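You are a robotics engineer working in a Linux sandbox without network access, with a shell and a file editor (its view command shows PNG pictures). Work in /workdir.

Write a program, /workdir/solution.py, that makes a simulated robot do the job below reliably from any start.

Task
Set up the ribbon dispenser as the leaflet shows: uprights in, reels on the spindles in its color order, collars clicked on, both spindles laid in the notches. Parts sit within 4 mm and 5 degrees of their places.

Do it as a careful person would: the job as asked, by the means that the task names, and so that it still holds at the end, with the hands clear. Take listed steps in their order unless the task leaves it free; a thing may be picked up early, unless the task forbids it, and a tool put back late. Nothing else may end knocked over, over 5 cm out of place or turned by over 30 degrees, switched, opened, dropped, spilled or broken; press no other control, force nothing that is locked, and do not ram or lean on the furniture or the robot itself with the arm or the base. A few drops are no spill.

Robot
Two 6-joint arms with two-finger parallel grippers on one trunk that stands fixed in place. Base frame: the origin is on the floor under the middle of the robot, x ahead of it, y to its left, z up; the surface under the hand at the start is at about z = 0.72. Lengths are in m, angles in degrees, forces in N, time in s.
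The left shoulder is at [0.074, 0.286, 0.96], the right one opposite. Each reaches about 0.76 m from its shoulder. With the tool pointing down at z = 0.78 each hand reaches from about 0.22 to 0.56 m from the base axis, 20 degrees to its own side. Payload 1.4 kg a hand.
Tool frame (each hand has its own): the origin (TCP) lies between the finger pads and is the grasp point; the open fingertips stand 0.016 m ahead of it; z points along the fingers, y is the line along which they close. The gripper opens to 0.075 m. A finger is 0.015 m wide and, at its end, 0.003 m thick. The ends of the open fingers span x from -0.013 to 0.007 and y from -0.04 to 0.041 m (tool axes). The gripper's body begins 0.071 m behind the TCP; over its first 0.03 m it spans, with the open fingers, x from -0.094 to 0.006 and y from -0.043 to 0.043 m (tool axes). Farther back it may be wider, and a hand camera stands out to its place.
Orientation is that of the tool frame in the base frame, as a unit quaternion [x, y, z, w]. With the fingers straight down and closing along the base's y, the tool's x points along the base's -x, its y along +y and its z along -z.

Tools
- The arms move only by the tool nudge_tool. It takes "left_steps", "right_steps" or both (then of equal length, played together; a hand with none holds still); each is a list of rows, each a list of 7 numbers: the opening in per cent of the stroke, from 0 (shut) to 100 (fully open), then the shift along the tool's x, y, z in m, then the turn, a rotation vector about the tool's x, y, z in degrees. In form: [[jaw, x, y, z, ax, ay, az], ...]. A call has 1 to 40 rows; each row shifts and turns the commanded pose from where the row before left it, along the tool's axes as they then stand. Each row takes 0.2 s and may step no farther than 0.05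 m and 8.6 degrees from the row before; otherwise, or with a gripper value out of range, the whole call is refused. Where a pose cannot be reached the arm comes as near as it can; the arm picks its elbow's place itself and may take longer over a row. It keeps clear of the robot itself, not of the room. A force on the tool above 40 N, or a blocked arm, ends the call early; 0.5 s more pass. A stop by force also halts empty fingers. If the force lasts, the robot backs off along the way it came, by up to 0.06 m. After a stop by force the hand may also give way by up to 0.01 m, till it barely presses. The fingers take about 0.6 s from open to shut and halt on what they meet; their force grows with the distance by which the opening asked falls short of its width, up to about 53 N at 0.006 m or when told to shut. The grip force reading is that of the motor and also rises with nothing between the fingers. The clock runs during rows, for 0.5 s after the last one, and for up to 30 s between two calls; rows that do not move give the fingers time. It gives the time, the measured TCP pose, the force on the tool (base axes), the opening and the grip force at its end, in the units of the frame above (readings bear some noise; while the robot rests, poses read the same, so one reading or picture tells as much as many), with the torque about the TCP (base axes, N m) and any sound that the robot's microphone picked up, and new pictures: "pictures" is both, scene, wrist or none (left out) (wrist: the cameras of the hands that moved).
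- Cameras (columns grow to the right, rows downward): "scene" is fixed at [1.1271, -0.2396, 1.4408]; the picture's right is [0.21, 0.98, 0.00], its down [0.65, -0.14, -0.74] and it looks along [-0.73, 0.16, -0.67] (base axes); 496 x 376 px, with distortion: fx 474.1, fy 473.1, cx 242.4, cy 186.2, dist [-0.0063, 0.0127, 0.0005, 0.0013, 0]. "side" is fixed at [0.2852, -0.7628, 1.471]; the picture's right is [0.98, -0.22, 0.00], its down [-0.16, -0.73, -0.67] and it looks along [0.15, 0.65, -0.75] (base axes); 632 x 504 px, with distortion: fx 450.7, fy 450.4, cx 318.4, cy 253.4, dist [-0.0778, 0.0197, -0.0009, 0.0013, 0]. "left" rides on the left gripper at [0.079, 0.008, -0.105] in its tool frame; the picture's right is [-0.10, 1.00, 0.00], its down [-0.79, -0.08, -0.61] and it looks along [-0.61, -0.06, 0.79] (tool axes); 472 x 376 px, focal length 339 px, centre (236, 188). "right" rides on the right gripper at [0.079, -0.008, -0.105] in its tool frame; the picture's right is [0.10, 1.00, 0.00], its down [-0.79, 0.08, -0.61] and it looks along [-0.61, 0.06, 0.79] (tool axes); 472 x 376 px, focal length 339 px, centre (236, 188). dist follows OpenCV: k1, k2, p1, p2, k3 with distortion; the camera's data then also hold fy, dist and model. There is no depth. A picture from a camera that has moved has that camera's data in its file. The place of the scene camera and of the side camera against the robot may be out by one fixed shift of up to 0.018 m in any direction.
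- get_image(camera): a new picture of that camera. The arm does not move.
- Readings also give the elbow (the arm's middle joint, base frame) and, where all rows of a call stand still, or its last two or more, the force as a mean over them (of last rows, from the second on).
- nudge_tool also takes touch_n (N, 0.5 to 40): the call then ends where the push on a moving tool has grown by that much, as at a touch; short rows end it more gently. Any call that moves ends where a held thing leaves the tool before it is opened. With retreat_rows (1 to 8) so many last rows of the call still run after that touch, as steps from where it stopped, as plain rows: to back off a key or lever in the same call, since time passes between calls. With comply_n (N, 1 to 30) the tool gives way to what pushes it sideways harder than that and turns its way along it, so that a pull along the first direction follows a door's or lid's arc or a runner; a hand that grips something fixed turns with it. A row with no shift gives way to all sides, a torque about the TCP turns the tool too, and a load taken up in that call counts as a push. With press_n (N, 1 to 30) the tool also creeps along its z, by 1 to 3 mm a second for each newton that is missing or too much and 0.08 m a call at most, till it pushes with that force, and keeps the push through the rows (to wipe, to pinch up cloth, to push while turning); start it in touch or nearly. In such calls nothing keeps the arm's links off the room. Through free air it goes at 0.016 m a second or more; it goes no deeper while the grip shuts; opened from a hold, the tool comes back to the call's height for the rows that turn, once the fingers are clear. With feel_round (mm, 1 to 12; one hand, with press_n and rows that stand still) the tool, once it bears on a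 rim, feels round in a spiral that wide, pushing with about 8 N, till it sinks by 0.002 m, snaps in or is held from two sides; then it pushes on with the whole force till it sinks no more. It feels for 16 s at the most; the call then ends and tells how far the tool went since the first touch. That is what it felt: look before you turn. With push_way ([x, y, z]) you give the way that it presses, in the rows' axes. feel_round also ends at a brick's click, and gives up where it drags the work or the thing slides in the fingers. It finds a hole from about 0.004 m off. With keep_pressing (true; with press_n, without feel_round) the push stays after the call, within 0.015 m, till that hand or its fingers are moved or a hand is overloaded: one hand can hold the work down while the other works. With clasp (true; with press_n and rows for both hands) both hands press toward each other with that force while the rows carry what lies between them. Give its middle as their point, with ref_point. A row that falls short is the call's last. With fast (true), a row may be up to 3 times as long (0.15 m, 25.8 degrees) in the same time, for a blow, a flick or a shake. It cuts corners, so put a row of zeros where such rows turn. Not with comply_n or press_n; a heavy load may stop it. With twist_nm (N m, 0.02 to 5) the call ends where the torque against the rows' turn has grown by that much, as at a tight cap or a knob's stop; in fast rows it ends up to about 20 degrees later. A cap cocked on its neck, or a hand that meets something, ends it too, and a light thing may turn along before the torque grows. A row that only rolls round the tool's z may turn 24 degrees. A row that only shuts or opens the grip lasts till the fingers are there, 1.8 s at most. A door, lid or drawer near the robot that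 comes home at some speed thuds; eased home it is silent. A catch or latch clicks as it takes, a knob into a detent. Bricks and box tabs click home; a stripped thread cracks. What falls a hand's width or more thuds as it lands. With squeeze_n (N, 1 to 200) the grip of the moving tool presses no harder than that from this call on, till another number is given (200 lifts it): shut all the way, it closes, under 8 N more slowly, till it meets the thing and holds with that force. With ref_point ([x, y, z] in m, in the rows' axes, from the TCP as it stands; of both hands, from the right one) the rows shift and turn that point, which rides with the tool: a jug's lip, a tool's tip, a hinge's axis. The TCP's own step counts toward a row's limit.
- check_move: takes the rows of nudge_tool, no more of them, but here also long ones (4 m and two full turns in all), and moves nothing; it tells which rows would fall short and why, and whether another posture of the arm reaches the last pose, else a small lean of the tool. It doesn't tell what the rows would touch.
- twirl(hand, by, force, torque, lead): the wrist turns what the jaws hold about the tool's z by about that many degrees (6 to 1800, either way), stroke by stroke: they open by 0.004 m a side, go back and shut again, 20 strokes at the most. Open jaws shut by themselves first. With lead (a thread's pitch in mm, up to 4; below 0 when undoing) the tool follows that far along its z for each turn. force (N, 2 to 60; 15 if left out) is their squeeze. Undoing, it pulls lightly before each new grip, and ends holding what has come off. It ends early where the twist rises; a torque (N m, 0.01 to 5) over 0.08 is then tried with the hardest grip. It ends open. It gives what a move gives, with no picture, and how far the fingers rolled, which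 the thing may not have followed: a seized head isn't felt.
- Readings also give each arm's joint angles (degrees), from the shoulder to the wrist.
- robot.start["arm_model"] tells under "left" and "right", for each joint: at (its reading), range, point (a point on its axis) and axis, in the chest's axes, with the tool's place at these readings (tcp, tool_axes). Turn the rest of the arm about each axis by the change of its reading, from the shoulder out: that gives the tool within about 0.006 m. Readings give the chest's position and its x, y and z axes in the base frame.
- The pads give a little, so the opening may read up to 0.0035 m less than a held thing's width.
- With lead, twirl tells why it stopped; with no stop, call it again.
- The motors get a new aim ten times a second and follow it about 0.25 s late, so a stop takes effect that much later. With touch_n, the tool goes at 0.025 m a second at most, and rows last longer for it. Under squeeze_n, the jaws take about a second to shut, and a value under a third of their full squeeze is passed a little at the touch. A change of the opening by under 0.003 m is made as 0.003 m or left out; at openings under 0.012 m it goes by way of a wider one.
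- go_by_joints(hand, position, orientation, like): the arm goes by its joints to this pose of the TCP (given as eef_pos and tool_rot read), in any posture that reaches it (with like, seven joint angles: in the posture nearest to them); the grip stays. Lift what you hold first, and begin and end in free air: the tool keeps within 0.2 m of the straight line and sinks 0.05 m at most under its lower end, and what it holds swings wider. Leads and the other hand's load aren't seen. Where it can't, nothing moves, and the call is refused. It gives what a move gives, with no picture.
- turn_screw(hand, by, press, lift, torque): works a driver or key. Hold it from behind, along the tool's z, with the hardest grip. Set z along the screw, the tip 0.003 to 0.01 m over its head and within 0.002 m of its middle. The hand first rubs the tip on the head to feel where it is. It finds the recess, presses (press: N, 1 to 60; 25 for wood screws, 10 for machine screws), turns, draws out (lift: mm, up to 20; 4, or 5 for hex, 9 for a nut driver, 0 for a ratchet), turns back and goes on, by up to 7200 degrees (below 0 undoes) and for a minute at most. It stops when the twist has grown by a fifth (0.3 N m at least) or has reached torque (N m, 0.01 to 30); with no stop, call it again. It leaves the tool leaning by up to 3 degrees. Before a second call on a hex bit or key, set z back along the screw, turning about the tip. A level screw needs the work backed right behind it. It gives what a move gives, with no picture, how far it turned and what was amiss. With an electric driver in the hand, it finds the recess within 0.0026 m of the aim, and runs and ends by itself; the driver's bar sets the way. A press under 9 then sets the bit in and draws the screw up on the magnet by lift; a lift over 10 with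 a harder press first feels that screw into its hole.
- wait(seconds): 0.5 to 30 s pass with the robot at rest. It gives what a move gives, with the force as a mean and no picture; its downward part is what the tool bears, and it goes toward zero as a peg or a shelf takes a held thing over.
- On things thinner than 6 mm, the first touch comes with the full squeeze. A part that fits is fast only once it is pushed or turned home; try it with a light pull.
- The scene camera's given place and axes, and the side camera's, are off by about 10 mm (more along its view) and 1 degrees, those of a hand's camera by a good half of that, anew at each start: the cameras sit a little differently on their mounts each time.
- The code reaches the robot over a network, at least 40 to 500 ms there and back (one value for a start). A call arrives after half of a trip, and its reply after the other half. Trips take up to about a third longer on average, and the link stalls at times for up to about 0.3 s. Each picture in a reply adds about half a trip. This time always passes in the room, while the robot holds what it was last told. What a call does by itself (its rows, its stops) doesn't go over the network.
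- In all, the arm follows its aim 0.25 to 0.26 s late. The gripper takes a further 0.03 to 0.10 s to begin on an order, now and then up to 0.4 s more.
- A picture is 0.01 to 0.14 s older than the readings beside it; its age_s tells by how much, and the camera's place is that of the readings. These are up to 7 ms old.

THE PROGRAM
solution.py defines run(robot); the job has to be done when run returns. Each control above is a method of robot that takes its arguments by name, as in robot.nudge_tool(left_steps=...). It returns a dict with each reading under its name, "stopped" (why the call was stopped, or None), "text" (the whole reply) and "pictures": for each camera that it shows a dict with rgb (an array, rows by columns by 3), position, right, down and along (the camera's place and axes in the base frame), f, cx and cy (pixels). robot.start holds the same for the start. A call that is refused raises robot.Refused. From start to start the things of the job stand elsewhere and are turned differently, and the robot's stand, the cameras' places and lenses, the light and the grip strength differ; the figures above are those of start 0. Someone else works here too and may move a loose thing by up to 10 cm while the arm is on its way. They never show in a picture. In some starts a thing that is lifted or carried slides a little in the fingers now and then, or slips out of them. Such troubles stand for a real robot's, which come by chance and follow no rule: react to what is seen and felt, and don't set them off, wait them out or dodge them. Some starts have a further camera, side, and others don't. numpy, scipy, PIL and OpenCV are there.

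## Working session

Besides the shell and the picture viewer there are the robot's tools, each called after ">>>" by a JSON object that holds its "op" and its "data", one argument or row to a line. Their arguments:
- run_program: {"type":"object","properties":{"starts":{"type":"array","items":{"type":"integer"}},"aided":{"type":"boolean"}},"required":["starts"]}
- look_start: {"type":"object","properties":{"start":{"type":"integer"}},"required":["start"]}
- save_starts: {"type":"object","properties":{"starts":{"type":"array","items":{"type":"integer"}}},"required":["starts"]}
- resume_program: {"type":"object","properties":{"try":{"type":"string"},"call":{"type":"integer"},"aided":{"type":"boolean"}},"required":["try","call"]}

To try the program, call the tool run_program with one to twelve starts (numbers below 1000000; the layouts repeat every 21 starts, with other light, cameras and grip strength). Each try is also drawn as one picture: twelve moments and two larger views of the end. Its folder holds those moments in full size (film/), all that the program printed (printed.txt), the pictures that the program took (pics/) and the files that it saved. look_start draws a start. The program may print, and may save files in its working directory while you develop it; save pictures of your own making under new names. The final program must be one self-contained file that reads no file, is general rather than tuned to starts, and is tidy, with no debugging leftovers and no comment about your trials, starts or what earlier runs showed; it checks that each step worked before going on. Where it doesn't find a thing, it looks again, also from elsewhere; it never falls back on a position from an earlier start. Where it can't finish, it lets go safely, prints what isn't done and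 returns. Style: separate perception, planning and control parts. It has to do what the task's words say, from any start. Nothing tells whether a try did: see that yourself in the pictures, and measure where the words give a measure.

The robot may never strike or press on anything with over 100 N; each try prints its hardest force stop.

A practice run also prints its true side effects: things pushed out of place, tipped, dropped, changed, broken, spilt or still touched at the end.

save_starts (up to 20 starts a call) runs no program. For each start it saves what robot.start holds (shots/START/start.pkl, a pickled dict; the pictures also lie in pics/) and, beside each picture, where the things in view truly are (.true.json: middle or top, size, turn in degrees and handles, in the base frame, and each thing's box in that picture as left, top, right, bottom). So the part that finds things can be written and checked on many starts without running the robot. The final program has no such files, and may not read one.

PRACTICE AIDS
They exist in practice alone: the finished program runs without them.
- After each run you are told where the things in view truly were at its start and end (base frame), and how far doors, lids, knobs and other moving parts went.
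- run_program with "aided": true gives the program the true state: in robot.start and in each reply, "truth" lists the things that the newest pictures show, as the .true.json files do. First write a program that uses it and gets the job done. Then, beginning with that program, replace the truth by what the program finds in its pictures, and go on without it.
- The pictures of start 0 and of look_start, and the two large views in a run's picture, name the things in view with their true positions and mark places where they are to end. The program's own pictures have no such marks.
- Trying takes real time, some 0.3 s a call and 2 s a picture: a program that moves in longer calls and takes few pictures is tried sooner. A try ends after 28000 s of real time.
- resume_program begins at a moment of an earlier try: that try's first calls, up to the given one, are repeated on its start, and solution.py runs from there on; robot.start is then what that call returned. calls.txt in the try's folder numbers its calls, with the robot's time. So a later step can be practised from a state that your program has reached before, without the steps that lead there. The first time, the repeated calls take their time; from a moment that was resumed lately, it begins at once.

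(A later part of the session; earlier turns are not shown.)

```bash
cd /workdir && cat src/e_find.py
```

```text
# ======================================================================================================================
# Perception: finding parts whose places are not known
# ======================================================================================================================

GRID_CELL = 2 * MM
GRID = np.dstack(np.meshgrid(np.arange(0.12, 0.92, GRID_CELL), np.arange(-0.64, 0.64, GRID_CELL), TABLE, indexing="ij"))


def peaks(scores, count, spacing, least):
    """The cells of the grid with the highest scores, some way apart."""
    scores = scores.astype(np.float32)
    for _ in range(count):
        row, column = np.unravel_index(scores.argmax(), scores.shape)
        if scores[row, column] < least:
            return
        cv2.circle(scores, (int(column), int(row)), int(spacing / GRID_CELL), -1, -1)
        yield row, column


def label_colour(view, pose):
    """The name of the colour on the top of a reel with this pose in a camera's frame; None if it is not a known one."""
    colours = []
    for radii in ((0.017, 0.021), ((REEL_BORE + LABEL_INNER) / 2, (LABEL_OUTER + REEL_RADIUS) / 2)):
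        points = np.concatenate([round_edge(radius, REEL_HEIGHT)[:, :3] for radius in radii])
        pixels = view.project(transform(pose, points[None]))
        if view.shows(pixels).mean() < 0.4:
            return None
        colours.append(np.median(sample(view.rgb, pixels)[view.shows(pixels)], axis=0) + 1)
    distances = {name: norm(colours[0] / colours[1] - tint) for name, tint in LABEL_TINTS.items()}
    name = min(distances, key=distances.get)
    return name if distances[name] < 0.35 else None


def spot_reels(view):
    """The reels that lie flat in a view, even if its camera is placed only roughly: pairs of colour and fit."""
    camera, pixels = view.pose(), view.pixels(GRID + REEL_HEIGHT * Z)
    paleness = np.log(sample(view.rgb.min(axis=2), pixels) + np.float32(20))
    inside = cv2.blur(view.shows(pixels).astype(np.float32), (25, 25)) > 0.8
    radii = np.hypot(*np.indices((35, 35)) - 17) * GRID_CELL
    rings = np.digitize(radii, [REEL_BORE, LABEL_INNER, LABEL_OUTER, REEL_RADIUS])
    scores = [cv2.matchTemplate(paleness, cv2.GaussianBlur(np.float32([0, 1, label, 1, 0.1])[rings], (0, 0), 0.7),
                                cv2.TM_CCOEFF_NORMED) for label in (0, 1)]
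    found = []
    for cell in peaks(np.pad(np.maximum(*scores), 17) * inside, 14, 0.045, 0.45):
        pose, cov = inverse(camera) @ shift(GRID[cell]), np.diag(spread(2, 3) ** 2)
        cov[:3, :3] += 0.04 ** 2 * np.outer(*[camera[:3, 3] - GRID[cell]] * 2)
        white = label_colour(view, pose) == "white"
        fit = EdgeFit(view, WHITE_REEL if white else REEL, pose, cov)
        colour = label_colour(view, fit.pose)
        if colour and fit.share > 0.72 and white == (colour == "white"):
            found.append((colour, fit))
    return found


def table_tone(view):
    """The commonest warm tone where the table is."""
    pixels = view.pixels(GRID[50:-50:4, ::4])
    seen = sample(view.tones, pixels)[view.shows(pixels) & (np.abs(sample(view.warmth, pixels) - 0.37) < 0.25)]
    seen = np.r_[seen, [[4.6, 0.15, 0.2]]]
    tone = np.median(seen, axis=0)
    for _ in range(3):
        distances = norm((seen - tone) / TONES["table"][1])
        tone = np.median(seen[distances <= np.median(distances)], axis=0)
    return tone


class Overview:
    """Some well-placed views, laid over each other as if seen from above. What shows known parts is left out."""

    LEAST_SHARE = {**World.LEAST_SHARE, "upright": 0.66}

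    def __init__(self, world, views):
        self.world, self.views = world, views
        for camera in {view.camera for view in views} - set(world.table_tones):
            tones = [table_tone(view) for view in views if view.camera is camera]
            world.table_tones[camera] = np.median(tones, axis=0).astype(np.float32)

    def map_of(self, tone, points, unseen=0.0):
        """How much a certain tone shows at each of some rows of points, from 0 to 1."""
        total, weight = np.full(points.shape[:2], 0.1 * unseen), 0.1
        for view in self.views:
            pixels, sights = view.pixels(points), view.pose()[:3, 3] - points
            telling = sample(view.open * self.world.wood(view), pixels, cv2.INTER_NEAREST, cv2.BORDER_CONSTANT)
            weights = (sights[..., 2] / norm(sights)) ** 3 * telling
            total += weights * sample(self.world.likeness(view, tone), pixels)
            weight += weights
        return np.float32(total / weight)

    def rests(self, thing):
        """Placings where the outline of a part that rests as it was laid out best matches its tone."""
        shape, (rest, height, yaws, sigmas) = thing.shape, RESTS[thing.shape.kind]
        reach = int(shape.radius / GRID_CELL) + 7
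        offsets = np.arange(-reach, reach + 1) * GRID_CELL
        cells = np.stack(np.meshgrid(offsets, offsets, height + np.arange(-4, 5, 2) * MM, indexing="ij"), axis=-1)
        outline = distance_from(shape.solids @ inverse(rest), cells).min(axis=2) < 0
        inward, outward = ndimage.distance_transform_edt(outline), ndimage.distance_transform_edt(~outline)
        rim, surround = outline & (inward <= 7), (outward > 1) & (outward <= 5)
        template = np.float32(rim / rim.sum() - surround / surround.sum())
        likeness = self.map_of(thing.tone, GRID + height * Z)
        scores = np.array([cv2.filter2D(likeness, -1, cv2.warpAffine(
            template, cv2.getRotationMatrix2D((reach, reach), yaw / DEG, 1), template.shape)) for yaw in yaws])
        return [(shift(GRID[cell]) @ turn(Z, yaws[scores[:, cell[0], cell[1]].argmax()]) @ rest, sigmas, None)
                for cell in peaks(scores.max(axis=0) * self.open_table(), 5, 0.02, 0.15)]

    def tumbles(self, thing):
        """Placings, turned any way, in which a fallen part's body best fills the space where its tone shows."""
        cell, dice, shape = 2 * GRID_CELL, np.random.default_rng(0), thing.shape
        space = GRID[::2, ::2, None] + np.outer(np.arange(0, 0.11, cell), Z)
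        tone = self.map_of(thing.tone, space.reshape(len(space), -1, 3), 0.35).reshape(space.shape[:3])
        body = dice.uniform(-shape.radius, shape.radius, (50000, 3))
        body = body[distance_from(shape.solids, body + shape.middle) < 0][:120]

        def fill(places, turns):
            points = places[:, None] + body @ turns.swapaxes(1, 2) - space[0, 0, 0]
            return ndimage.map_coordinates(tone, np.moveaxis(points, -1, 0) / cell, order=1).mean(axis=1)

        odds = np.clip(ndimage.gaussian_filter(tone, 1).ravel() - 0.4, 1e-3, 1) ** 3
        turns = Rotation.from_quat(dice.standard_normal((20000, 4))).as_matrix()
        places = dice.choice(space.reshape(-1, 3), len(turns), p=odds / odds.sum())
        places -= np.einsum("nab,nb->na", turns, dice.choice(body, len(turns)))
        kept = np.argsort(-fill(places, turns))[:400]
        places, turns, scores = places[kept], turns[kept], fill(places[kept], turns[kept])
        for step in np.geomspace(8 * MM, 0.7 * MM, 120):
            moved = places + dice.normal(0, step, places.shape)
            turned = Rotation.from_rotvec(dice.normal(0, step / shape.radius, places.shape)).as_matrix() @ turns
            trial = fill(moved, turned)
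            better = trial > scores
            places[better], turns[better], scores[better] = moved[better], turned[better], trial[better]
        poses = shift(places)
        poses[:, :3, :3] = turns
        for _ in range(8):
            best = scores.argmax()
            scores[(norm(places - places[best]) < 0.012) & (turns[:, :, 2] @ turns[best, :, 2] > 0.94)] = 0
            yield poses[best] @ shift(-shape.middle), spread(3, 0.25 / shape.radius), None

    def rolls(self, spindle):
        """Placings of a full spindle that lies where the colours of its first and fourth reels show side by side."""
        spots = [[GRID[cell] for cell in peaks(cv2.blur(self.map_of(reel.tone, GRID + 0.045 * Z), (11, 11)), 4, 0.04, 0.2)]
                 for reel in self.world.reels_on(spindle)[::3]]
        return [(lying_pose(spindle, first + 0.7 * (fourth - first), np.arctan2(*(fourth - first)[[1, 0]])),
                 spread([8, 5, 5], [6, 5, 0]), None)
                for first, fourth in itertools.product(*spots) if abs(norm(fourth - first) - 3 * REEL_HEIGHT) < 0.025]

    def open_table(self):
        room = self.world.room
        return room.distance(GRID) > 0.012 if room.bare.any() else True

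    def evidence(self, thing):
        """The share of a part's outline that the nearest views show where it is supposed to be. Of a standing spindle
        with reels, the top reel counts."""
        views = sorted(self.views, key=lambda view: norm(view.pose()[:3, 3] - thing.middle()))
        views = [view for view in views if view.shows(view.pixels(thing.middle()[None, None])).all()]
        if lies_bare(thing) or lies_full(thing):
            cov = slack_about(thing, thing.pose() @ shift(SPINDLE.middle), thing.sigmas[:3] / MM, thing.sigmas[3:] / DEG)
            views = [view for view in views if view.stance][:4]
            pose, share = self.world.trace(views, thing, cov) if views else (thing.pose(), None)
            thing.correct(twist_between(thing.pose(), pose))
            return share or 0.0
        found = amount = 0.0
        for view in views:
            if amount < 3 * len(thing.shape.skin) + 250:
                fit, _ = self.world.fit(view, [thing, *self.world.reels_on(thing)][-1])
                found, amount = found + fit.share * fit.amount, amount + fit.amount
        return found / (amount + 5)

    def choose(self, thing, placings):
        """Put a part where there is most evidence for it, out of placings (pose, uncertainty, parent), if there is
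        enough."""
        before, best, most = (thing.local, thing.sigmas, thing.parent), None, self.LEAST_SHARE[thing.shape.kind]
        for placing in placings:
            thing.place(*placing)
            share = self.evidence(thing)
            if share > most:
                best, most = (thing.local, thing.sigmas, thing.parent), share
            if most > 0.85:
                break
        thing.place(*(best or before))
        thing.lost = best is None
        for view in self.views if best else ():
            self.world.recall(view)
            self.world.track(view, thing)
        thing.misses, thing.confirmed = 0, True
        return not thing.lost

    def find(self, thing, seats):
        """Look for a part: first in the given seats (pose, uncertainty, parent), then wherever it may lie."""
        if self.choose(thing, seats):
            return True
        if is_full(thing):
            return self.choose(thing, self.rolls(thing))
        if thing.shape.kind == "reel":
            fits = [fit for view in self.views for colour, fit in spot_reels(view) if colour == thing.tone]
            if self.choose(thing, [(fit.view.pose() @ fit.pose, spread(4, 3), None) for fit in fits]):
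                return True
        return self.choose(thing, self.rests(thing)) or self.choose(thing, list(self.tumbles(thing)))

    def bare_table(self):
        """The cells of the table on which the hands' cameras saw nothing large but parts of the kit."""
        free = blocked = 0
        for view in self.views:
            if view.stance:
                warmth = cv2.GaussianBlur(view.warmth, (0, 0), 1.3) - self.world.table_tones[view.camera][1:].sum()
                table = (warmth > -0.11) | cv2.dilate(self.world.explained(view), np.ones((9, 9)))
                patches, _ = ndimage.label(ndimage.binary_opening(table & view.open, np.ones((5, 5))))
                large = np.bincount(patches.ravel()) > 0.05 * patches.size
                table = cv2.morphologyEx(np.uint8(large[patches] & (patches > 0)), cv2.MORPH_CLOSE, np.ones((7, 7)))
                pixels = view.pixels(self.world.room.floor)
                shown, passed = view.shows(pixels), sample(table, pixels, cv2.INTER_NEAREST) > 0
                free, blocked = free + (shown & passed), blocked + (shown & ~passed)
        return ~ndimage.binary_opening(3 * free <= blocked, np.ones((5, 5)))


def calibrate(world, views):
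    """From the first views of the table, find the reels, and by them the errors of the arms and the cameras."""
    for arm in world.arms:
        find_mount(arm, [view for view in views if view.camera is arm])
    sightings, accepted = [sighting for view in views for sighting in spot_reels(view)], []
    for colour, reel in world.reels.items():
        fits = [fit for name, fit in sightings if name == colour]
        if fits:
            places = np.array([(fit.view.pose() @ fit.prior)[:3, 3] for fit in fits])
            agree = cdist(places, places) < 0.06
            group = agree[(agree @ [fit.share ** 4 * fit.amount for fit in fits]).argmax()]
            reel.place(shift(places[group].mean(axis=0)), spread([25, 25, 0.1], 0.1))
            accepted += [(reel, fit) for fit, agrees in zip(fits, group) if agrees]
    for view in views:
        world.recall(view)
        for reel, fit in accepted:
            if fit.view is view:
                world.take_fit(reel, fit)
    # The views are used once more, now that the cameras are placed well enough for finer fits.
    world.estimate.cov *= 6
    for view in views:
        world.recall(view)
        world.watch(view)
```

```bash
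cd /workdir && cat src/b_kit.py src/d_world.py
```

```text
# ======================================================================================================================
# Models: the kit
# ======================================================================================================================

# The leaflet's colour order, from each spindle's head to its collar: first the back spindle, then the front one.
COLOUR_ORDER = (("orange", "yellow", "green", "teal", "blue"), ("red", "pink", "white", "purple", "black"))
# The colour of each reel's label, relative to that of its card rim.
LABEL_TINTS = {"red": (0.75, 0.27, 0.31), "pink": (1.01, 0.74, 0.93), "white": (1.07, 1.1, 1.18),
               "purple": (0.56, 0.39, 0.8), "black": (0.22, 0.22, 0.23), "orange": (0.94, 0.6, 0.31),
               "yellow": (1.04, 0.97, 0.41), "green": (0.28, 0.55, 0.36), "teal": (0.28, 0.68, 0.76),
               "blue": (0.27, 0.39, 0.78)}
# The tones of the parts and ribbons against the table's: the logarithms of brightness, red over green and green over
# blue, each with its spread.
TONES = {"table": ((0, 0, 0), (0.35, 0.045, 0.06)), "base": ((-0.04, 0.17, 0.22), (0.3, 0.06, 0.08)),
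         "stand": ((-0.45, -0.21, -0.3), (0.35, 0.06, 0.08)), "collar": ((0, 0.05, 0.52), (0.6, 0.07, 0.16)),
         "upright": ((0.7, -0.12, -0.14), (0.25, 0.05, 0.06)), "spindle": ((0.25, -0.14, -0.18), (0.4, 0.05, 0.07)),
         "red": ((-0.6, 1.1, -0.16), (0.45, 0.35, 0.12)), "pink": ((0.1, 0.34, -0.28), (0.4, 0.1, 0.08)),
         "white": ((0.25, -0.09, -0.11), (0.4, 0.03, 0.04)), "purple": ((-0.5, 0.34, -0.8), (0.45, 0.14, 0.25)),
         "black": ((-1.3, -0.02, -0.06), (0.5, 0.06, 0.09)), "orange": ((-0.3, 0.47, 0.7), (0.45, 0.13, 0.27)),
         "yellow": ((0, 0.05, 1.0), (0.45, 0.06, 0.32)), "green": ((-0.65, -0.7, 0.42), (0.5, 0.25, 0.18)),
         "teal": ((-0.45, -0.9, -0.15), (0.5, 0.33, 0.07)), "blue": ((-0.55, -0.4, -0.76), (0.5, 0.18, 0.2))}

BASE_LENGTH, BASE_WIDTH, BASE_HEIGHT = 0.22, 0.16, 0.022
SLOT_OFFSET, SLOT_LENGTH, SLOT_WIDTH = 0.0835, 0.101, 0.0106
UPRIGHT_LENGTH, UPRIGHT_THICKNESS, UPRIGHT_HEIGHT = 0.13, 0.01, 0.078
TENON_LENGTH, TENON_HEIGHT = 0.1, 0.016
NOTCH_OFFSET, NOTCH_WIDTH, NOTCH_DEPTH, NOTCH_MOUTH, NOTCH_FLARE = 0.038, 0.0104, 0.023, 0.0183, 0.008
RACK_LENGTH, RACK_WIDTH, RACK_PITCH, RACK_FLOOR, RACK_HEIGHT = 0.09, 0.08, 0.044, 0.006, 0.02
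STAND_SIDE, STAND_HEIGHT, STAND_BORE = 0.07, 0.0265, 0.0055
REEL_RADIUS, REEL_HEIGHT, REEL_BORE, LABEL_INNER, LABEL_OUTER = 0.029, 0.026, 0.0076, 0.013, 0.025
COLLAR_RADIUS, COLLAR_HEIGHT, COLLAR_BORE = 0.0157, 0.012, 0.0055
SPINDLE_LENGTH, STUB_LENGTH, HEAD_HEIGHT, ROD_LENGTH = 0.189, 0.0193, 0.008, 0.134
PIN_RADIUS, HEAD_RADIUS, ROD_RADIUS = 0.004, 0.016, 0.005
ROD_START = STUB_LENGTH + HEAD_HEIGHT
ROD_END = ROD_START + ROD_LENGTH
RIBBON_RADIUS = 0.027
LEAFLET_WIDTH, LEAFLET_SLOPE = 0.42, np.tan(70 * DEG)
SPINDLE_SLANT = np.arctan((HEAD_RADIUS - PIN_RADIUS) / (SPINDLE_LENGTH - PIN_RADIUS - ROD_START))
EDGE_STEP = 3.5 * MM
SPINS, HALF_TURNS = turn(Z, degrees_from(0, 345, 15)), turn(Z, [0, np.pi])


def box(low, high):
    """A convex solid as rows of outward normal and offset; all solids have fourteen rows."""
    faces = np.c_[np.r_[np.eye(3), -np.eye(3)], np.r_[-np.array(high), low]]
    return np.resize(faces, (14, 4))


def drum(radius, bottom, top):
    angles = np.arange(12) * np.pi / 6
    wall = np.c_[np.cos(angles), np.sin(angles), np.zeros(12), np.full(12, -0.966 * radius)]
    return np.r_[wall, [[0, 0, 1, -top], [0, 0, -1, bottom]]]


def distance_from(solids, points):
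    """About how far points are from the nearest of some solids; below zero inside it."""
    beyond = points @ solids[..., :3].reshape(-1, 3).T + solids[..., 3].ravel()
    return beyond.reshape(points.shape[:-1] + solids.shape[:2]).max(axis=-1).min(axis=-1)


def line_edge(start, end, brighter=(0, 0, 0)):
    """Samples of a straight edge: rows of point, piece of the edge and way to its brighter side (zero if unknown)."""
    start, end = np.array(start, float), np.array(end, float)
    count = max(1, int(norm(end - start) / EDGE_STEP))
    piece = (end - start) / count
    return np.c_[start + (np.arange(count)[:, None] + 0.5) * piece, np.tile(np.r_[piece, brighter], (count, 1))]


def round_edge(radius, height, brighter_outside=0):
    count = max(14, int(2 * np.pi * radius / EDGE_STEP))
    outward = turn(Z, np.arange(count) * 2 * np.pi / count)[:, :3, 0]
    return np.c_[outward * radius + height * Z, np.cross(Z, outward) * 2 * np.pi * radius / count,
                 outward * brighter_outside]


def square_edge(middle, length, width, brighter_outside=0):
    corners = np.array(middle) + np.array([[1, -1, 0], [1, 1, 0], [-1, 1, 0], [-1, -1, 0]]) * [length / 2, width / 2, 0]
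    return np.concatenate([line_edge(a, b, unit(np.cross(b - a, Z)) * brighter_outside)
                           for a, b in zip(corners, np.roll(corners, -1, axis=0))])


def pinch(height, pitch, depth):
    """A grasp in a part's frame. The point `depth` ahead of the TCP lies on the part's axis at the given height, the
    fingers close along y, and they point `pitch` away from straight down."""
    return shift(height * Z) @ turn(Y, np.pi - pitch) @ shift(-depth * Z)


def low_grasps(depth, pitches=np.r_[degrees_from(-80, 0, 10), degrees_from(8, 72, 4)]):
    """Grasps that keep the fingertips just off the surface under a part."""
    return np.array([pinch(3 * MM + (FINGER_TIP - depth) * np.cos(pitch) + 7 * MM * abs(np.sin(pitch)), pitch, depth)
                     for pitch in pitches])


class Grip:
    """How a part is held: how wide it is between the fingers, how hard it is squeezed, the grasps to choose from, and
    how far the fingers may open. A grip with a drawback is taken only where the others are poor."""

    def __init__(self, width, squeeze, grasps, widest=STROKE, drawback=0.0):
        self.width, self.squeeze, self.grasps, self.widest, self.drawback = width, squeeze, np.array(grasps), widest, drawback

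    def opening(self, gap):
        return min(self.widest, self.width + 2 * gap)


class Shape:
    """A kind of part, with its origin under its middle and z up. Drums (radius, bottom, top) lie on the z axis;
    symmetries are the motions that leave it looking the same."""

    def __init__(self, kind, edges, boxes=(), drums=(), grips=(), symmetries=(np.eye(4),)):
        self.kind, self.drums, self.grips, self.symmetries = kind, drums, grips, np.array(symmetries)
        self.fixed_edges = np.concatenate(edges)
        self.solids = np.array([box(*corners) for corners in boxes] + [drum(*sizes) for sizes in drums])
        points = np.concatenate([self.fixed_edges] + [self.flanks(eye) for eye in (X, Y)])[:, :3]
        points = points[np.argsort(-norm(points[:, :2]), kind="stable")]
        self.skin = points[np.unique(np.round(points / 0.014), axis=0, return_index=True)[1]]
        self.middle = (points.min(axis=0) + points.max(axis=0)) / 2 * Z
        self.radius = norm(points - self.middle).max()

    def flanks(self, eye):
        """The outline of the drums' walls as seen from a point."""
        edges = [np.zeros((0, 9))]
        for radius, bottom, top in self.drums:
            grazing = np.arccos(min(1.0, radius / (norm(eye[:2]) + 1e-9)))
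            for foot in radius * turn(Z, np.arctan2(eye[1], eye[0]) + np.array([-grazing, grazing]))[:, :3, 0]:
                edges.append(line_edge(foot + bottom * Z, foot + top * Z))
        return np.concatenate(edges)

    def edges(self, eye):
        return np.r_[self.fixed_edges, self.flanks(eye)]


def base_shape():
    top = BASE_HEIGHT * Z
    edges = [square_edge(top, BASE_LENGTH, BASE_WIDTH), square_edge(0 * Z, BASE_LENGTH, BASE_WIDTH)[::4]]
    edges += [square_edge(top + sign * SLOT_OFFSET * X, SLOT_WIDTH, SLOT_LENGTH, 1) for sign in (-1, 1)]
    half = np.array([BASE_LENGTH, BASE_WIDTH, 0]) / 2
    return Shape("base", edges, boxes=[(-half, half + top)])


def stand_shape():
    top = STAND_HEIGHT * Z
    half = np.array([STAND_SIDE, STAND_SIDE, 0]) / 2
    edges = [square_edge(top, STAND_SIDE, STAND_SIDE), square_edge(0 * Z, STAND_SIDE, STAND_SIDE)[::2],
             round_edge(STAND_BORE, STAND_HEIGHT, 1)]
    edges += [line_edge(half * [a, b, 0], half * [a, b, 0] + top) for a in (-1, 1) for b in (-1, 1)]
    return Shape("stand", edges, boxes=[(-half, half + top)])


def upright_shape():
    end, top, side, floor = UPRIGHT_LENGTH / 2, UPRIGHT_HEIGHT, UPRIGHT_THICKNESS / 2, UPRIGHT_HEIGHT - NOTCH_DEPTH
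    inner, outer = NOTCH_OFFSET - NOTCH_WIDTH / 2, NOTCH_OFFSET + NOTCH_WIDTH / 2
    inner_lip, outer_lip = NOTCH_OFFSET - NOTCH_MOUTH / 2, NOTCH_OFFSET + NOTCH_MOUTH / 2
    half = [(TENON_LENGTH / 2, 0), (TENON_LENGTH / 2, TENON_HEIGHT), (end, TENON_HEIGHT), (end, top), (outer_lip, top),
            (outer, top - NOTCH_FLARE), (outer, floor), (inner, floor), (inner, top - NOTCH_FLARE), (inner_lip, top)]
    profile = np.array([[x, 0, z] for x, z in half] + [[-x, 0, z] for x, z in half[::-1]])
    edges = [line_edge(a + y * Y, b + y * Y) for a, b in zip(profile, np.roll(profile, -1, axis=0)) for y in (-side, side)]
    edges += [line_edge(corner - side * Y, corner + side * Y) for corner in profile if corner[2] == top]
    spans = [(-TENON_LENGTH / 2, TENON_LENGTH / 2, 0, floor), (-end, end, TENON_HEIGHT, floor),
             (-end, -outer_lip, TENON_HEIGHT, top), (-inner_lip, inner_lip, TENON_HEIGHT, top),
             (outer_lip, end, TENON_HEIGHT, top)]
    by_faces = Grip(UPRIGHT_THICKNESS, 200, [pinch(top - 0.018, pitch, 0) for pitch in degrees_from(-70, 70, 10)])
    by_notches = Grip(2 * inner, 200, shift(floor * Z) @ turn(Z, np.pi / 2) @ low_grasps(13 * MM, degrees_from(-90, 90, 10)),
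                      2 * inner + 7 * MM, 1.0)
    boxes = [((a, -side, c), (b, side, d)) for a, b, c, d in spans]
    return Shape("upright", edges, boxes, (), [by_faces, by_notches], HALF_TURNS)


def disc_symmetries(height):
    return np.r_[SPINS, shift(height * Z) @ turn(X, np.pi) @ SPINS]


def reel_shape(label_shows):
    rings = [(REEL_BORE, 1), (REEL_RADIUS, -1)] + [(LABEL_INNER, -1), (LABEL_OUTER, 1)] * label_shows
    edges = [round_edge(radius, top * REEL_HEIGHT, top * side) for radius, side in rings for top in (0, 1)]
    card = 1.5 * MM
    drums = [(REEL_RADIUS, 0, card), (RIBBON_RADIUS, 0, REEL_HEIGHT), (REEL_RADIUS, REEL_HEIGHT - card, REEL_HEIGHT)]
    return Shape("reel", edges, (), drums, [Grip(2 * REEL_RADIUS, 25, low_grasps(2 * MM))], disc_symmetries(REEL_HEIGHT))


def collar_shape():
    edges = [round_edge(radius, height) for radius in (COLLAR_BORE, COLLAR_RADIUS) for height in (0, COLLAR_HEIGHT)]
    grip = Grip(2 * COLLAR_RADIUS, 200, low_grasps(9 * MM))
    return Shape("collar", edges, (), [(COLLAR_RADIUS, 0, COLLAR_HEIGHT)], [grip], disc_symmetries(COLLAR_HEIGHT))


def spindle_shape():
    edges = [round_edge(HEAD_RADIUS, STUB_LENGTH), round_edge(HEAD_RADIUS, ROD_START), round_edge(PIN_RADIUS, 0),
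             round_edge(PIN_RADIUS / 2, SPINDLE_LENGTH - 0.5 * MM)]
    drums = [(PIN_RADIUS, 0, STUB_LENGTH), (HEAD_RADIUS, STUB_LENGTH, ROD_START), (ROD_RADIUS, ROD_START, ROD_END),
             (PIN_RADIUS, ROD_END, SPINDLE_LENGTH - 3 * MM)]
    grasps = []
    for height in (0.05, 0.07, 0.085, 0.1, 0.115, 0.13):
        room = HEAD_RADIUS - (height - ROD_START) * np.sin(SPINDLE_SLANT) - 2 * MM
        for pitch in np.r_[degrees_from(-140, -40, 10), degrees_from(40, 140, 10)]:
            overshoot = (room - 5 * MM * abs(np.cos(pitch))) / abs(np.sin(pitch))
            grasps.append(pinch(height, pitch, FINGER_TIP - overshoot))
    across = pinch(STUB_LENGTH + HEAD_HEIGHT / 2, np.pi / 2, FINGER_TIP + ROD_RADIUS + 1 * MM) @ turn(Z, np.pi / 2)
    by_rod, by_head = Grip(2 * ROD_RADIUS, 200, grasps), Grip(HEAD_HEIGHT, 200, across @ HALF_TURNS, drawback=3.0)
    return Shape("spindle", edges, (), drums, [by_rod, by_head], SPINS)


def hook_grip(shape):
    """The shut fingertips set in the mouth of a disc's bore, to drag it."""
    return Grip(0.0, 200, [pinch(2 * shape.middle[2] - 2 * MM, pitch, FINGER_TIP - 2 * MM) @ turn(Z, roll)
                           for pitch in degrees_from(25, 65, 8) for roll in degrees_from(-110, 110, 22)], 0.0)


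def push_grip():
    """A fingertip set on a collar on each side of the spindle's pin."""
    grasps = []
    for pitch in degrees_from(0, 45, 5):
        tool = pinch(0, pitch, 0)
        low, high = sorted(transform(tool, FINGER_OUTLINE[3:5] * [1, 0, 1]), key=lambda corner: corner[2])
        grasps.append(shift(COLLAR_HEIGHT * Z - low - (high - low) * [0.3, 0.3, 0]) @ tool)
    return Grip(2 * PIN_RADIUS, 200, grasps, 2 * PIN_RADIUS + 6 * MM)


def rack_shape():
    half = np.array([RACK_LENGTH, RACK_WIDTH, 0]) / 2
    return Shape("rack", [square_edge(RACK_HEIGHT * Z, RACK_LENGTH, RACK_WIDTH)], boxes=[(-half, half + RACK_HEIGHT * Z)])


BASE, STAND, UPRIGHT, COLLAR, SPINDLE = base_shape(), stand_shape(), upright_shape(), collar_shape(), spindle_shape()
REEL, WHITE_REEL, RACK = reel_shape(True), reel_shape(False), rack_shape()
IN_STAND = shift((STAND_HEIGHT - STUB_LENGTH) * Z)
ON_ITS_SIDE = turn(Y, np.pi / 2 + SPINDLE_SLANT) @ shift(-SPINDLE.middle)
ON_ITS_SIDE[2, 3] += HEAD_RADIUS * np.cos(SPINDLE_SLANT) - (SPINDLE.middle[2] - ROD_START) * np.sin(SPINDLE_SLANT)
# The ways in which parts are laid out on the table: the pose, the height of the outline as seen from above, the turns
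# to try, and how sure the pose is once that outline has been found.
RESTS = {"base": (np.eye(4), BASE_HEIGHT, degrees_from(-180, -3, 3), spread([2, 2, 0.1], [0.05, 0.05, 2])),
         "stand": (np.eye(4), STAND_HEIGHT, degrees_from(0, 85, 5), spread([3, 3, 0.1], [0.05, 0.05, 4])),
         "reel": (np.eye(4), REEL_HEIGHT, [0.0], spread([4, 4, 0.1], 0.1)),
         "collar": (np.eye(4), COLLAR_HEIGHT, [0.0], spread([2, 2, 0.1], 0.1)),
         "upright": (shift(RACK_FLOOR * Z), RACK_FLOOR + UPRIGHT_HEIGHT, degrees_from(0, 177, 3),
                     spread([3, 3, 0.2], [0.7, 0.2, 2])),
         "spindle": (ON_ITS_SIDE, 0.012, degrees_from(0, 357, 3), spread([4, 2, 5], [2, 3, 0]))}
# A full spindle is carried by its middle reel.
FULL_SPINDLE_GRIP = Grip(2 * REEL_RADIUS, 35, [pinch(ROD_START + 2.5 * REEL_HEIGHT, sign * pitch, 2 * MM)
                                               for sign in (1, -1) for pitch in degrees_from(40, 140, 10)])


# ======================================================================================================================
# Perception: what is known of the room
# ======================================================================================================================

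class Room:
    """The space that is taken by whatever stands on the table and is not of the kit. Where the table has not been seen
    to be bare, the space over it counts as taken up to the height TALLEST. The work area is that in which the kit was
    laid out."""

    CELL, TALLEST, NEAREST_EDGE, FARTHEST_EDGE = 0.01, 0.29, 0.24, 0.35
< truncated lines 252-272 >
... self.CELL - LEAFLET_WIDTH) < 0.07:
                heights[:, leaflet] = np.clip((ahead - fronts + self.CELL) * LEAFLET_SLOPE, 0, self.TALLEST)[:, leaflet]
        taken = self.points[..., 2] - TABLE + 1e-6 < heights[..., None]
        depth = np.where(taken, 0.5 - ndimage.distance_transform_edt(taken), ndimage.distance_transform_edt(~taken) - 0.5)
        self.bare, self.distances = bare & (heights == 0), depth * self.CELL

    def set_work_area(self, points):
        cells = np.rint((points - self.CORNER)[:, 1::-1] / self.CELL).astype(np.int32)
        cv2.fillConvexPoly(self.work_area, cv2.convexHull(cells), 1)

    def distance(self, points):
        cells = np.moveaxis((points - self.CORNER) / self.CELL, -1, 0)
        return ndimage.map_coordinates(self.distances, cells, order=1, mode="nearest")


class World:
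    """The arms, the cameras and the parts, kept up to date from readings and pictures."""

    # The share of a part's edges that may be found by chance, and that which has to be found for it to count as seen:
    # in a hand that feels it, and elsewhere.
    CHANCE_SHARE, HELD_SHARE = 0.42, 0.52
    LEAST_SHARE = {"reel": 0.62, "base": 0.62, "stand": 0.6, "upright": 0.5, "collar": 0.55, "spindle": 0.55}

    def __init__(self, start):
        self.estimate = Estimate()
        self.arms = [Arm(hand, start, self.estimate) for hand in HANDS]
        self.fixed_cameras = {name: Placed(self.estimate, given_pose(picture), spread(12, 1.2))
                              for name, picture in start["pictures"].items() if name not in HANDS}
        self.room, self.table_tones = Room(), {}
        shapes = (BASE, STAND, STAND, UPRIGHT, UPRIGHT, COLLAR, COLLAR, SPINDLE, SPINDLE)
        self.reels = {colour: Thing(self.estimate, colour + " reel", WHITE_REEL if colour == "white" else REEL)
                      for colour in LABEL_TINTS}
        self.kit = list(self.reels.values()) + [Thing(self.estimate, shape.kind, shape) for shape in shapes]
        self.rack = Thing(self.estimate, "rack", RACK)

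    @property
    def things(self):
        """All whose places are known."""
        return [thing for thing in self.kit + [self.rack] if thing.known()]

    def all(self, kind):
        return [thing for thing in self.kit if thing.shape.kind == kind]

    def lost(self):
        return [thing for thing in self.kit if thing.lost]

    def on(self, parent):
        return [thing for thing in self.kit if thing.parent is parent and not thing.lost]

    def reels_on(self, spindle):
        return sorted((thing for thing in self.on(spindle) if thing.shape.kind == "reel"), key=lambda reel: reel.local[2, 3])

    def place_rack(self):
        """Uprights that stand side by side stand in their rack."""
        first, second = self.all("upright")
        if first.known() and second.known() and abs(norm(first.middle() - second.middle()) - RACK_PITCH) < 0.01:
            self.rack.place(shift((second.middle() - first.middle()) / 2 - RACK_FLOOR * Z) @ first.pose(), spread(1, 1))

    def other(self, arm):
        return self.arms[arm is self.arms[0]]

    def read(self, reply):
        """Take in a reply's readings; returns its pictures as views."""
        if "left_eef_pos" in reply:
            for arm in self.arms:
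                arm.read(reply)
        cameras = {**self.fixed_cameras, **dict(zip(HANDS, self.arms))}
        return [View(picture, cameras[name], self.arms) for name, picture in (reply.get("pictures") or {}).items()]

    def screens(self, eye, point, radius, but=()):
        """The solids, of the trunk and of the parts, that may stand between an eye and a ball."""
        sight, solids = point - eye, [[box(*corners) for corners in TRUNK]]
        for thing in self.things:
            way = thing.middle() - eye
            along = np.clip(way @ sight / (sight @ sight), 0, 1)
            if thing not in but and norm(way - along * sight) < thing.shape.radius + along * radius:
                solids.append(thing.solids())
        return np.concatenate(solids)

    def fit(self, view, thing, slack=0.0):
        """Fit a part to a view, near where it is expected; slack is a covariance by which it may have moved."""
        pose, camera = thing.pose(), view.pose()
        jacobian = adjoint(inverse(pose)) @ (thing.jacobian() - view.jacobian())
        screens = self.screens(camera[:3, 3], thing.middle(), thing.shape.radius, [thing]) @ camera
        cov = jacobian @ self.estimate.cov @ jacobian.T + slack
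        return EdgeFit(view, thing.shape, inverse(camera) @ pose, cov, screens), jacobian

    def take_fit(self, reel, fit):
        """Update from a fit of a reel that was made without regard to where the reel was expected."""
        step, noise = fit.measurement()
        residual = twist_between(inverse(fit.view.pose()) @ reel.pose(), fit.prior @ from_twist(step))
        jacobian = adjoint(inverse(reel.pose())) @ (reel.jacobian() - fit.view.jacobian())
        noise = noise + np.diag(spread(1, [1, 1, 90]) ** 2)
        if residual @ np.linalg.solve(jacobian @ self.estimate.cov @ jacobian.T + noise, residual) < 6 ** 2:
            self.estimate.update(jacobian, residual, noise)

    def recall(self, view):
        """Get ready to work on an earlier view, in which its arm had another drift."""
        if view.stance:
            view.camera.fade_drift(0.2)

    def likeness(self, view, tone):
        """How much each pixel of a view has a certain tone rather than that of the wood, from 0 to 1."""
        tones = view.tones - self.table_tones[view.camera]
        odds = {name: np.exp(-0.5 * np.sum(((tones - np.float32(TONES[name][0])) / np.float32(TONES[name][1])) ** 2, axis=2))
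                for name in {tone, "table", "base"}}
        return odds[tone] / (sum(odds.values()) + 0.02)

    def explained(self, view, but=()):
        """The pixels of a view that show known parts."""
        mask = np.zeros(view.rgb.shape[:2], np.uint8)
        for thing in self.things:
            points = transform(inverse(view.pose()) @ thing.pose(), thing.shape.fixed_edges[:, :3])
            if thing not in but and angle_between(points, Z).max() < 70 * DEG:
                cv2.fillConvexPoly(mask, cv2.convexHull(view.project(points).round().astype(np.int32)), 1)
        return cv2.dilate(mask, np.ones((3, 3)))

    def wood(self, view, but=()):
        """The pixels of a view that should show the table or the base, but for the given parts and the lost ones."""
        wood, camera = self.explained(view, [*but, *self.all("base")]) == 0, view.pose()
        if not self.room.bare.any():
            return wood
        flat = (np.dstack(np.indices(wood.shape)[::-1]) - view.centre) / view.focal
        rays = flat @ camera[:3, :2].T + camera[:3, 2]
        spots = camera[:3, 3] + rays * (TABLE - camera[2, 3]) / np.minimum(rays[..., 2:], -1e-3)
        cells = (spots - Room.CORNER)[..., 1::-1] / Room.CELL
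        return wood & (sample(np.uint8(self.room.bare), cells, cv2.INTER_NEAREST, cv2.BORDER_CONSTANT) > 0)

    def trace(self, views, spindle, cov):
        """Find a spindle near where it is expected: a full one by its ribbons, a bare one by its stripe."""
        sights = []
        for view in views:
            screens = self.screens(view.pose()[:3, 3], spindle.middle(), SPINDLE.radius, [spindle] + self.on(spindle))
            marks = [(1.4 * self.likeness(view, reel.tone), ribbon_pairs(level))
                     for level, reel in enumerate(self.reels_on(spindle))]
            marks = marks or [(np.where(self.wood(view, [spindle]), -view.warmth / 0.15, np.nan), stripe_pairs())]
            sights += [(view, *mark, screens) for mark in marks]
        return trace_spindle(sights, spindle.pose(), cov)

    def track(self, view, thing, slacks=()):
        """Update a part from a view. True if it shows there, False if it should but does not, else None. What shows in
        its place on a standing spindle vouches for that too."""
        middle = transform(inverse(view.pose()), thing.middle())
        if angle_between(middle, Z) - np.arcsin(min(1.0, thing.shape.radius / norm(middle))) > 42 * DEG:
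            return None
        if lies_bare(thing) or lies_full(thing):
            method = self.track_ribbons if is_full(thing) else self.track_stripe
            seen = method(view, thing) if slacks and view.stance else None
        else:
            seen = self.track_edges(view, thing, slacks)
        thing.misses += seen is False
        vouches = thing.parent in self.all("spindle") and not lies_full(thing.parent) and norm(thing.local[:2, 3]) < ROD_RADIUS
        for part in [thing, thing.parent][:1 + vouches] if seen else ():
            part.misses, part.confirmed = 0, True
        return seen

    def track_stripe(self, view, spindle):
        """Only a view from the side that shows both ends of a spindle tells where it lies along its axis, and so
        counts as a sighting."""
        ends = transform(spindle.pose(), np.outer([-0.015, SPINDLE_LENGTH + 0.015], Z))
        sight = unit(spindle.middle() - view.pose()[:3, 3])
        whole = view.shows(view.pixels(ends[None])).all() and abs(sight @ spindle.pose()[:3, 2]) < 0.65
        heading = shift(spindle.middle()) @ turn(Z, np.arctan2(*spindle.pose()[[1, 0], 2]))
        pose, share = self.trace([view], spindle, slack_about(spindle, heading, [18 * whole, 12, 0], [0, 0, 8]))
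        if share is None or share < self.LEAST_SHARE["spindle"]:
            return None if share is None else False
        spindle.local = pose
        return True if whole else None

    def track_ribbons(self, view, spindle):
        """In a view from the side, the ribbons tell roughly where a full spindle is, and its edges tell the rest."""
        if abs(unit(spindle.middle() - view.pose()[:3, 3]) @ spindle.pose()[:3, 2]) > 0.7:
            return None
        slacks = self.slacks(spindle)
        (_, unmoved), (pose, share) = (self.trace([view], spindle, cov) for cov in (0.2 * slacks[0], slacks[-1]))
        if share is None or share < self.LEAST_SHARE["spindle"]:
            return None if share is None or share > self.CHANCE_SHARE else False
        if share > (unmoved or 0) + 0.1:
            spindle.correct(twist_between(spindle.pose(), pose))
            spindle.loosen(slacks[0])
        self.track_edges(view, spindle, slacks[:1])
        return True

    def track_edges(self, view, thing, slacks):
        fit, jacobian = self.fit(view, thing)
        if fit.amount < 22:
            return None
        absent, moved = fit.share < self.CHANCE_SHARE or fit.surprise() > 6, 0.0
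        for slack, margin in zip(slacks, (0.1, 0.14, 0.18)):
            expected = fit.surprise() < 4
            if fit.share < 0.85 or not expected:
                wider, _ = self.fit(view, thing, slack)
                if wider.amount >= 22 and wider.share > fit.share + (margin if expected else -0.02):
                    fit, moved = wider, slack
        least = self.HELD_SHARE if thing.parent in self.arms else self.LEAST_SHARE[thing.shape.kind]
        if fit.share < least or fit.surprise() > 6:
            return False if absent else None
        thing.loosen(moved)
        self.estimate.update(jacobian, *fit.measurement())
        return True

    def around(self, *things):
        """The given parts, those that they rest on and those that rest on them."""
        return [other for other in self.things
                if any(other.rests_on(thing) or thing.rests_on(other) for thing in things if thing)]

    def shake(self, spindle):
        """Reels sit loosely on a spindle: after a move they lie anew on it, and it in the one that a hand holds."""
        reels = self.reels_on(spindle)
        for reel in reels:
            reel.place(shift(reel.local[2, 3] * Z), spread([2, 2, 1], 0.7), spindle)
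            reel.confirmed = True
        if reels and spindle.parent in self.arms:
            spindle.loosen(slack_about(spindle, spindle.parent.pose(), 2, 1.5))

    def slacks(self, thing):
        """The ways in which a part may have moved unseen, from the lesser to the greater."""
        if thing.parent in self.arms:
            return [slack_about(thing, thing.parent.pose(), [mm, 0.2, mm], [0.5, 1.5 * mm, 0.5])
                    for mm in (1.5, 5, 10)[:3 - thing.confirmed]]
        if thing.parent:
            sigmas = [thing.sigmas, 3 * thing.sigmas] + [thing.sigmas + spread(3, 2)] * (not thing.confirmed)
            return [np.diag(np.square(sigma)) for sigma in sigmas]
        return [table_slack(thing, 3, 2), table_slack(thing, 12, 8)]

    def watch(self, view, *subjects):
        """Update the world from a view: first from the parts that serve as landmarks, then from the subjects, what they
        rest on and what rests on them. Tells whether the last subject showed. A hand's camera sees
        a flat or thin part that it holds edge on, and so can't tell how it lies."""
        eye, watched, sightings = view.pose()[:3, 3], self.around(*subjects), {}
        for thing in sorted(self.things, key=lambda thing: norm(thing.middle() - eye)):
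            if thing.shape.kind in ("reel", "base", "stand") and thing.parent is None and thing not in watched:
                self.track(view, thing, [table_slack(thing, 3, 2)])
        for thing in sorted(watched, key=lambda thing: sum(thing.rests_on(other) for other in watched + self.arms)):
            if not (thing.parent is view.camera and thing.shape in (UPRIGHT, SPINDLE)):
                sightings[thing] = self.track(view, thing, self.slacks(thing))
        verdicts = [seen for thing, seen in sightings.items() if seen is not None
                    and (thing is subjects[-1] or (thing.parent is subjects[-1] and not lies_full(thing.parent)))]
        return any(verdicts) if verdicts else None


def lies_loose(thing):
    return thing.shape.kind in ("reel", "collar", "spindle") and thing.parent is None


def is_full(thing):
    return FULL_SPINDLE_GRIP in thing.grips


def lies_full(thing):
    return is_full(thing) and abs(thing.pose()[2, 2]) < 0.7


def lies_bare(thing):
    return thing.grips is SPINDLE.grips and thing.parent is None


def lying_pose(thing, point, yaw):
    """The pose of a part that lies on the table with its middle over a point."""
    pose = shift([point[0], point[1], TABLE]) @ turn(Z, yaw)
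    if is_full(thing):
        return pose @ shift((REEL_RADIUS - REEL_BORE + ROD_RADIUS) * Z) @ turn(Y, np.pi / 2) @ shift(-SPINDLE.middle)
    return pose @ ON_ITS_SIDE if thing.shape is SPINDLE else pose


def slack_about(thing, frame, mm, degrees):
    """The covariance, in a part's frame, of a motion that is given in another frame."""
    lever = adjoint(inverse(thing.pose()) @ frame)
    return lever @ np.diag(spread(mm, degrees) ** 2) @ lever.T


def table_slack(thing, mm, degrees):
    """The covariance of a part that may have slid on the table."""
    return slack_about(thing, shift(thing.middle()), [mm, mm, 0], [0, 0, degrees])
```

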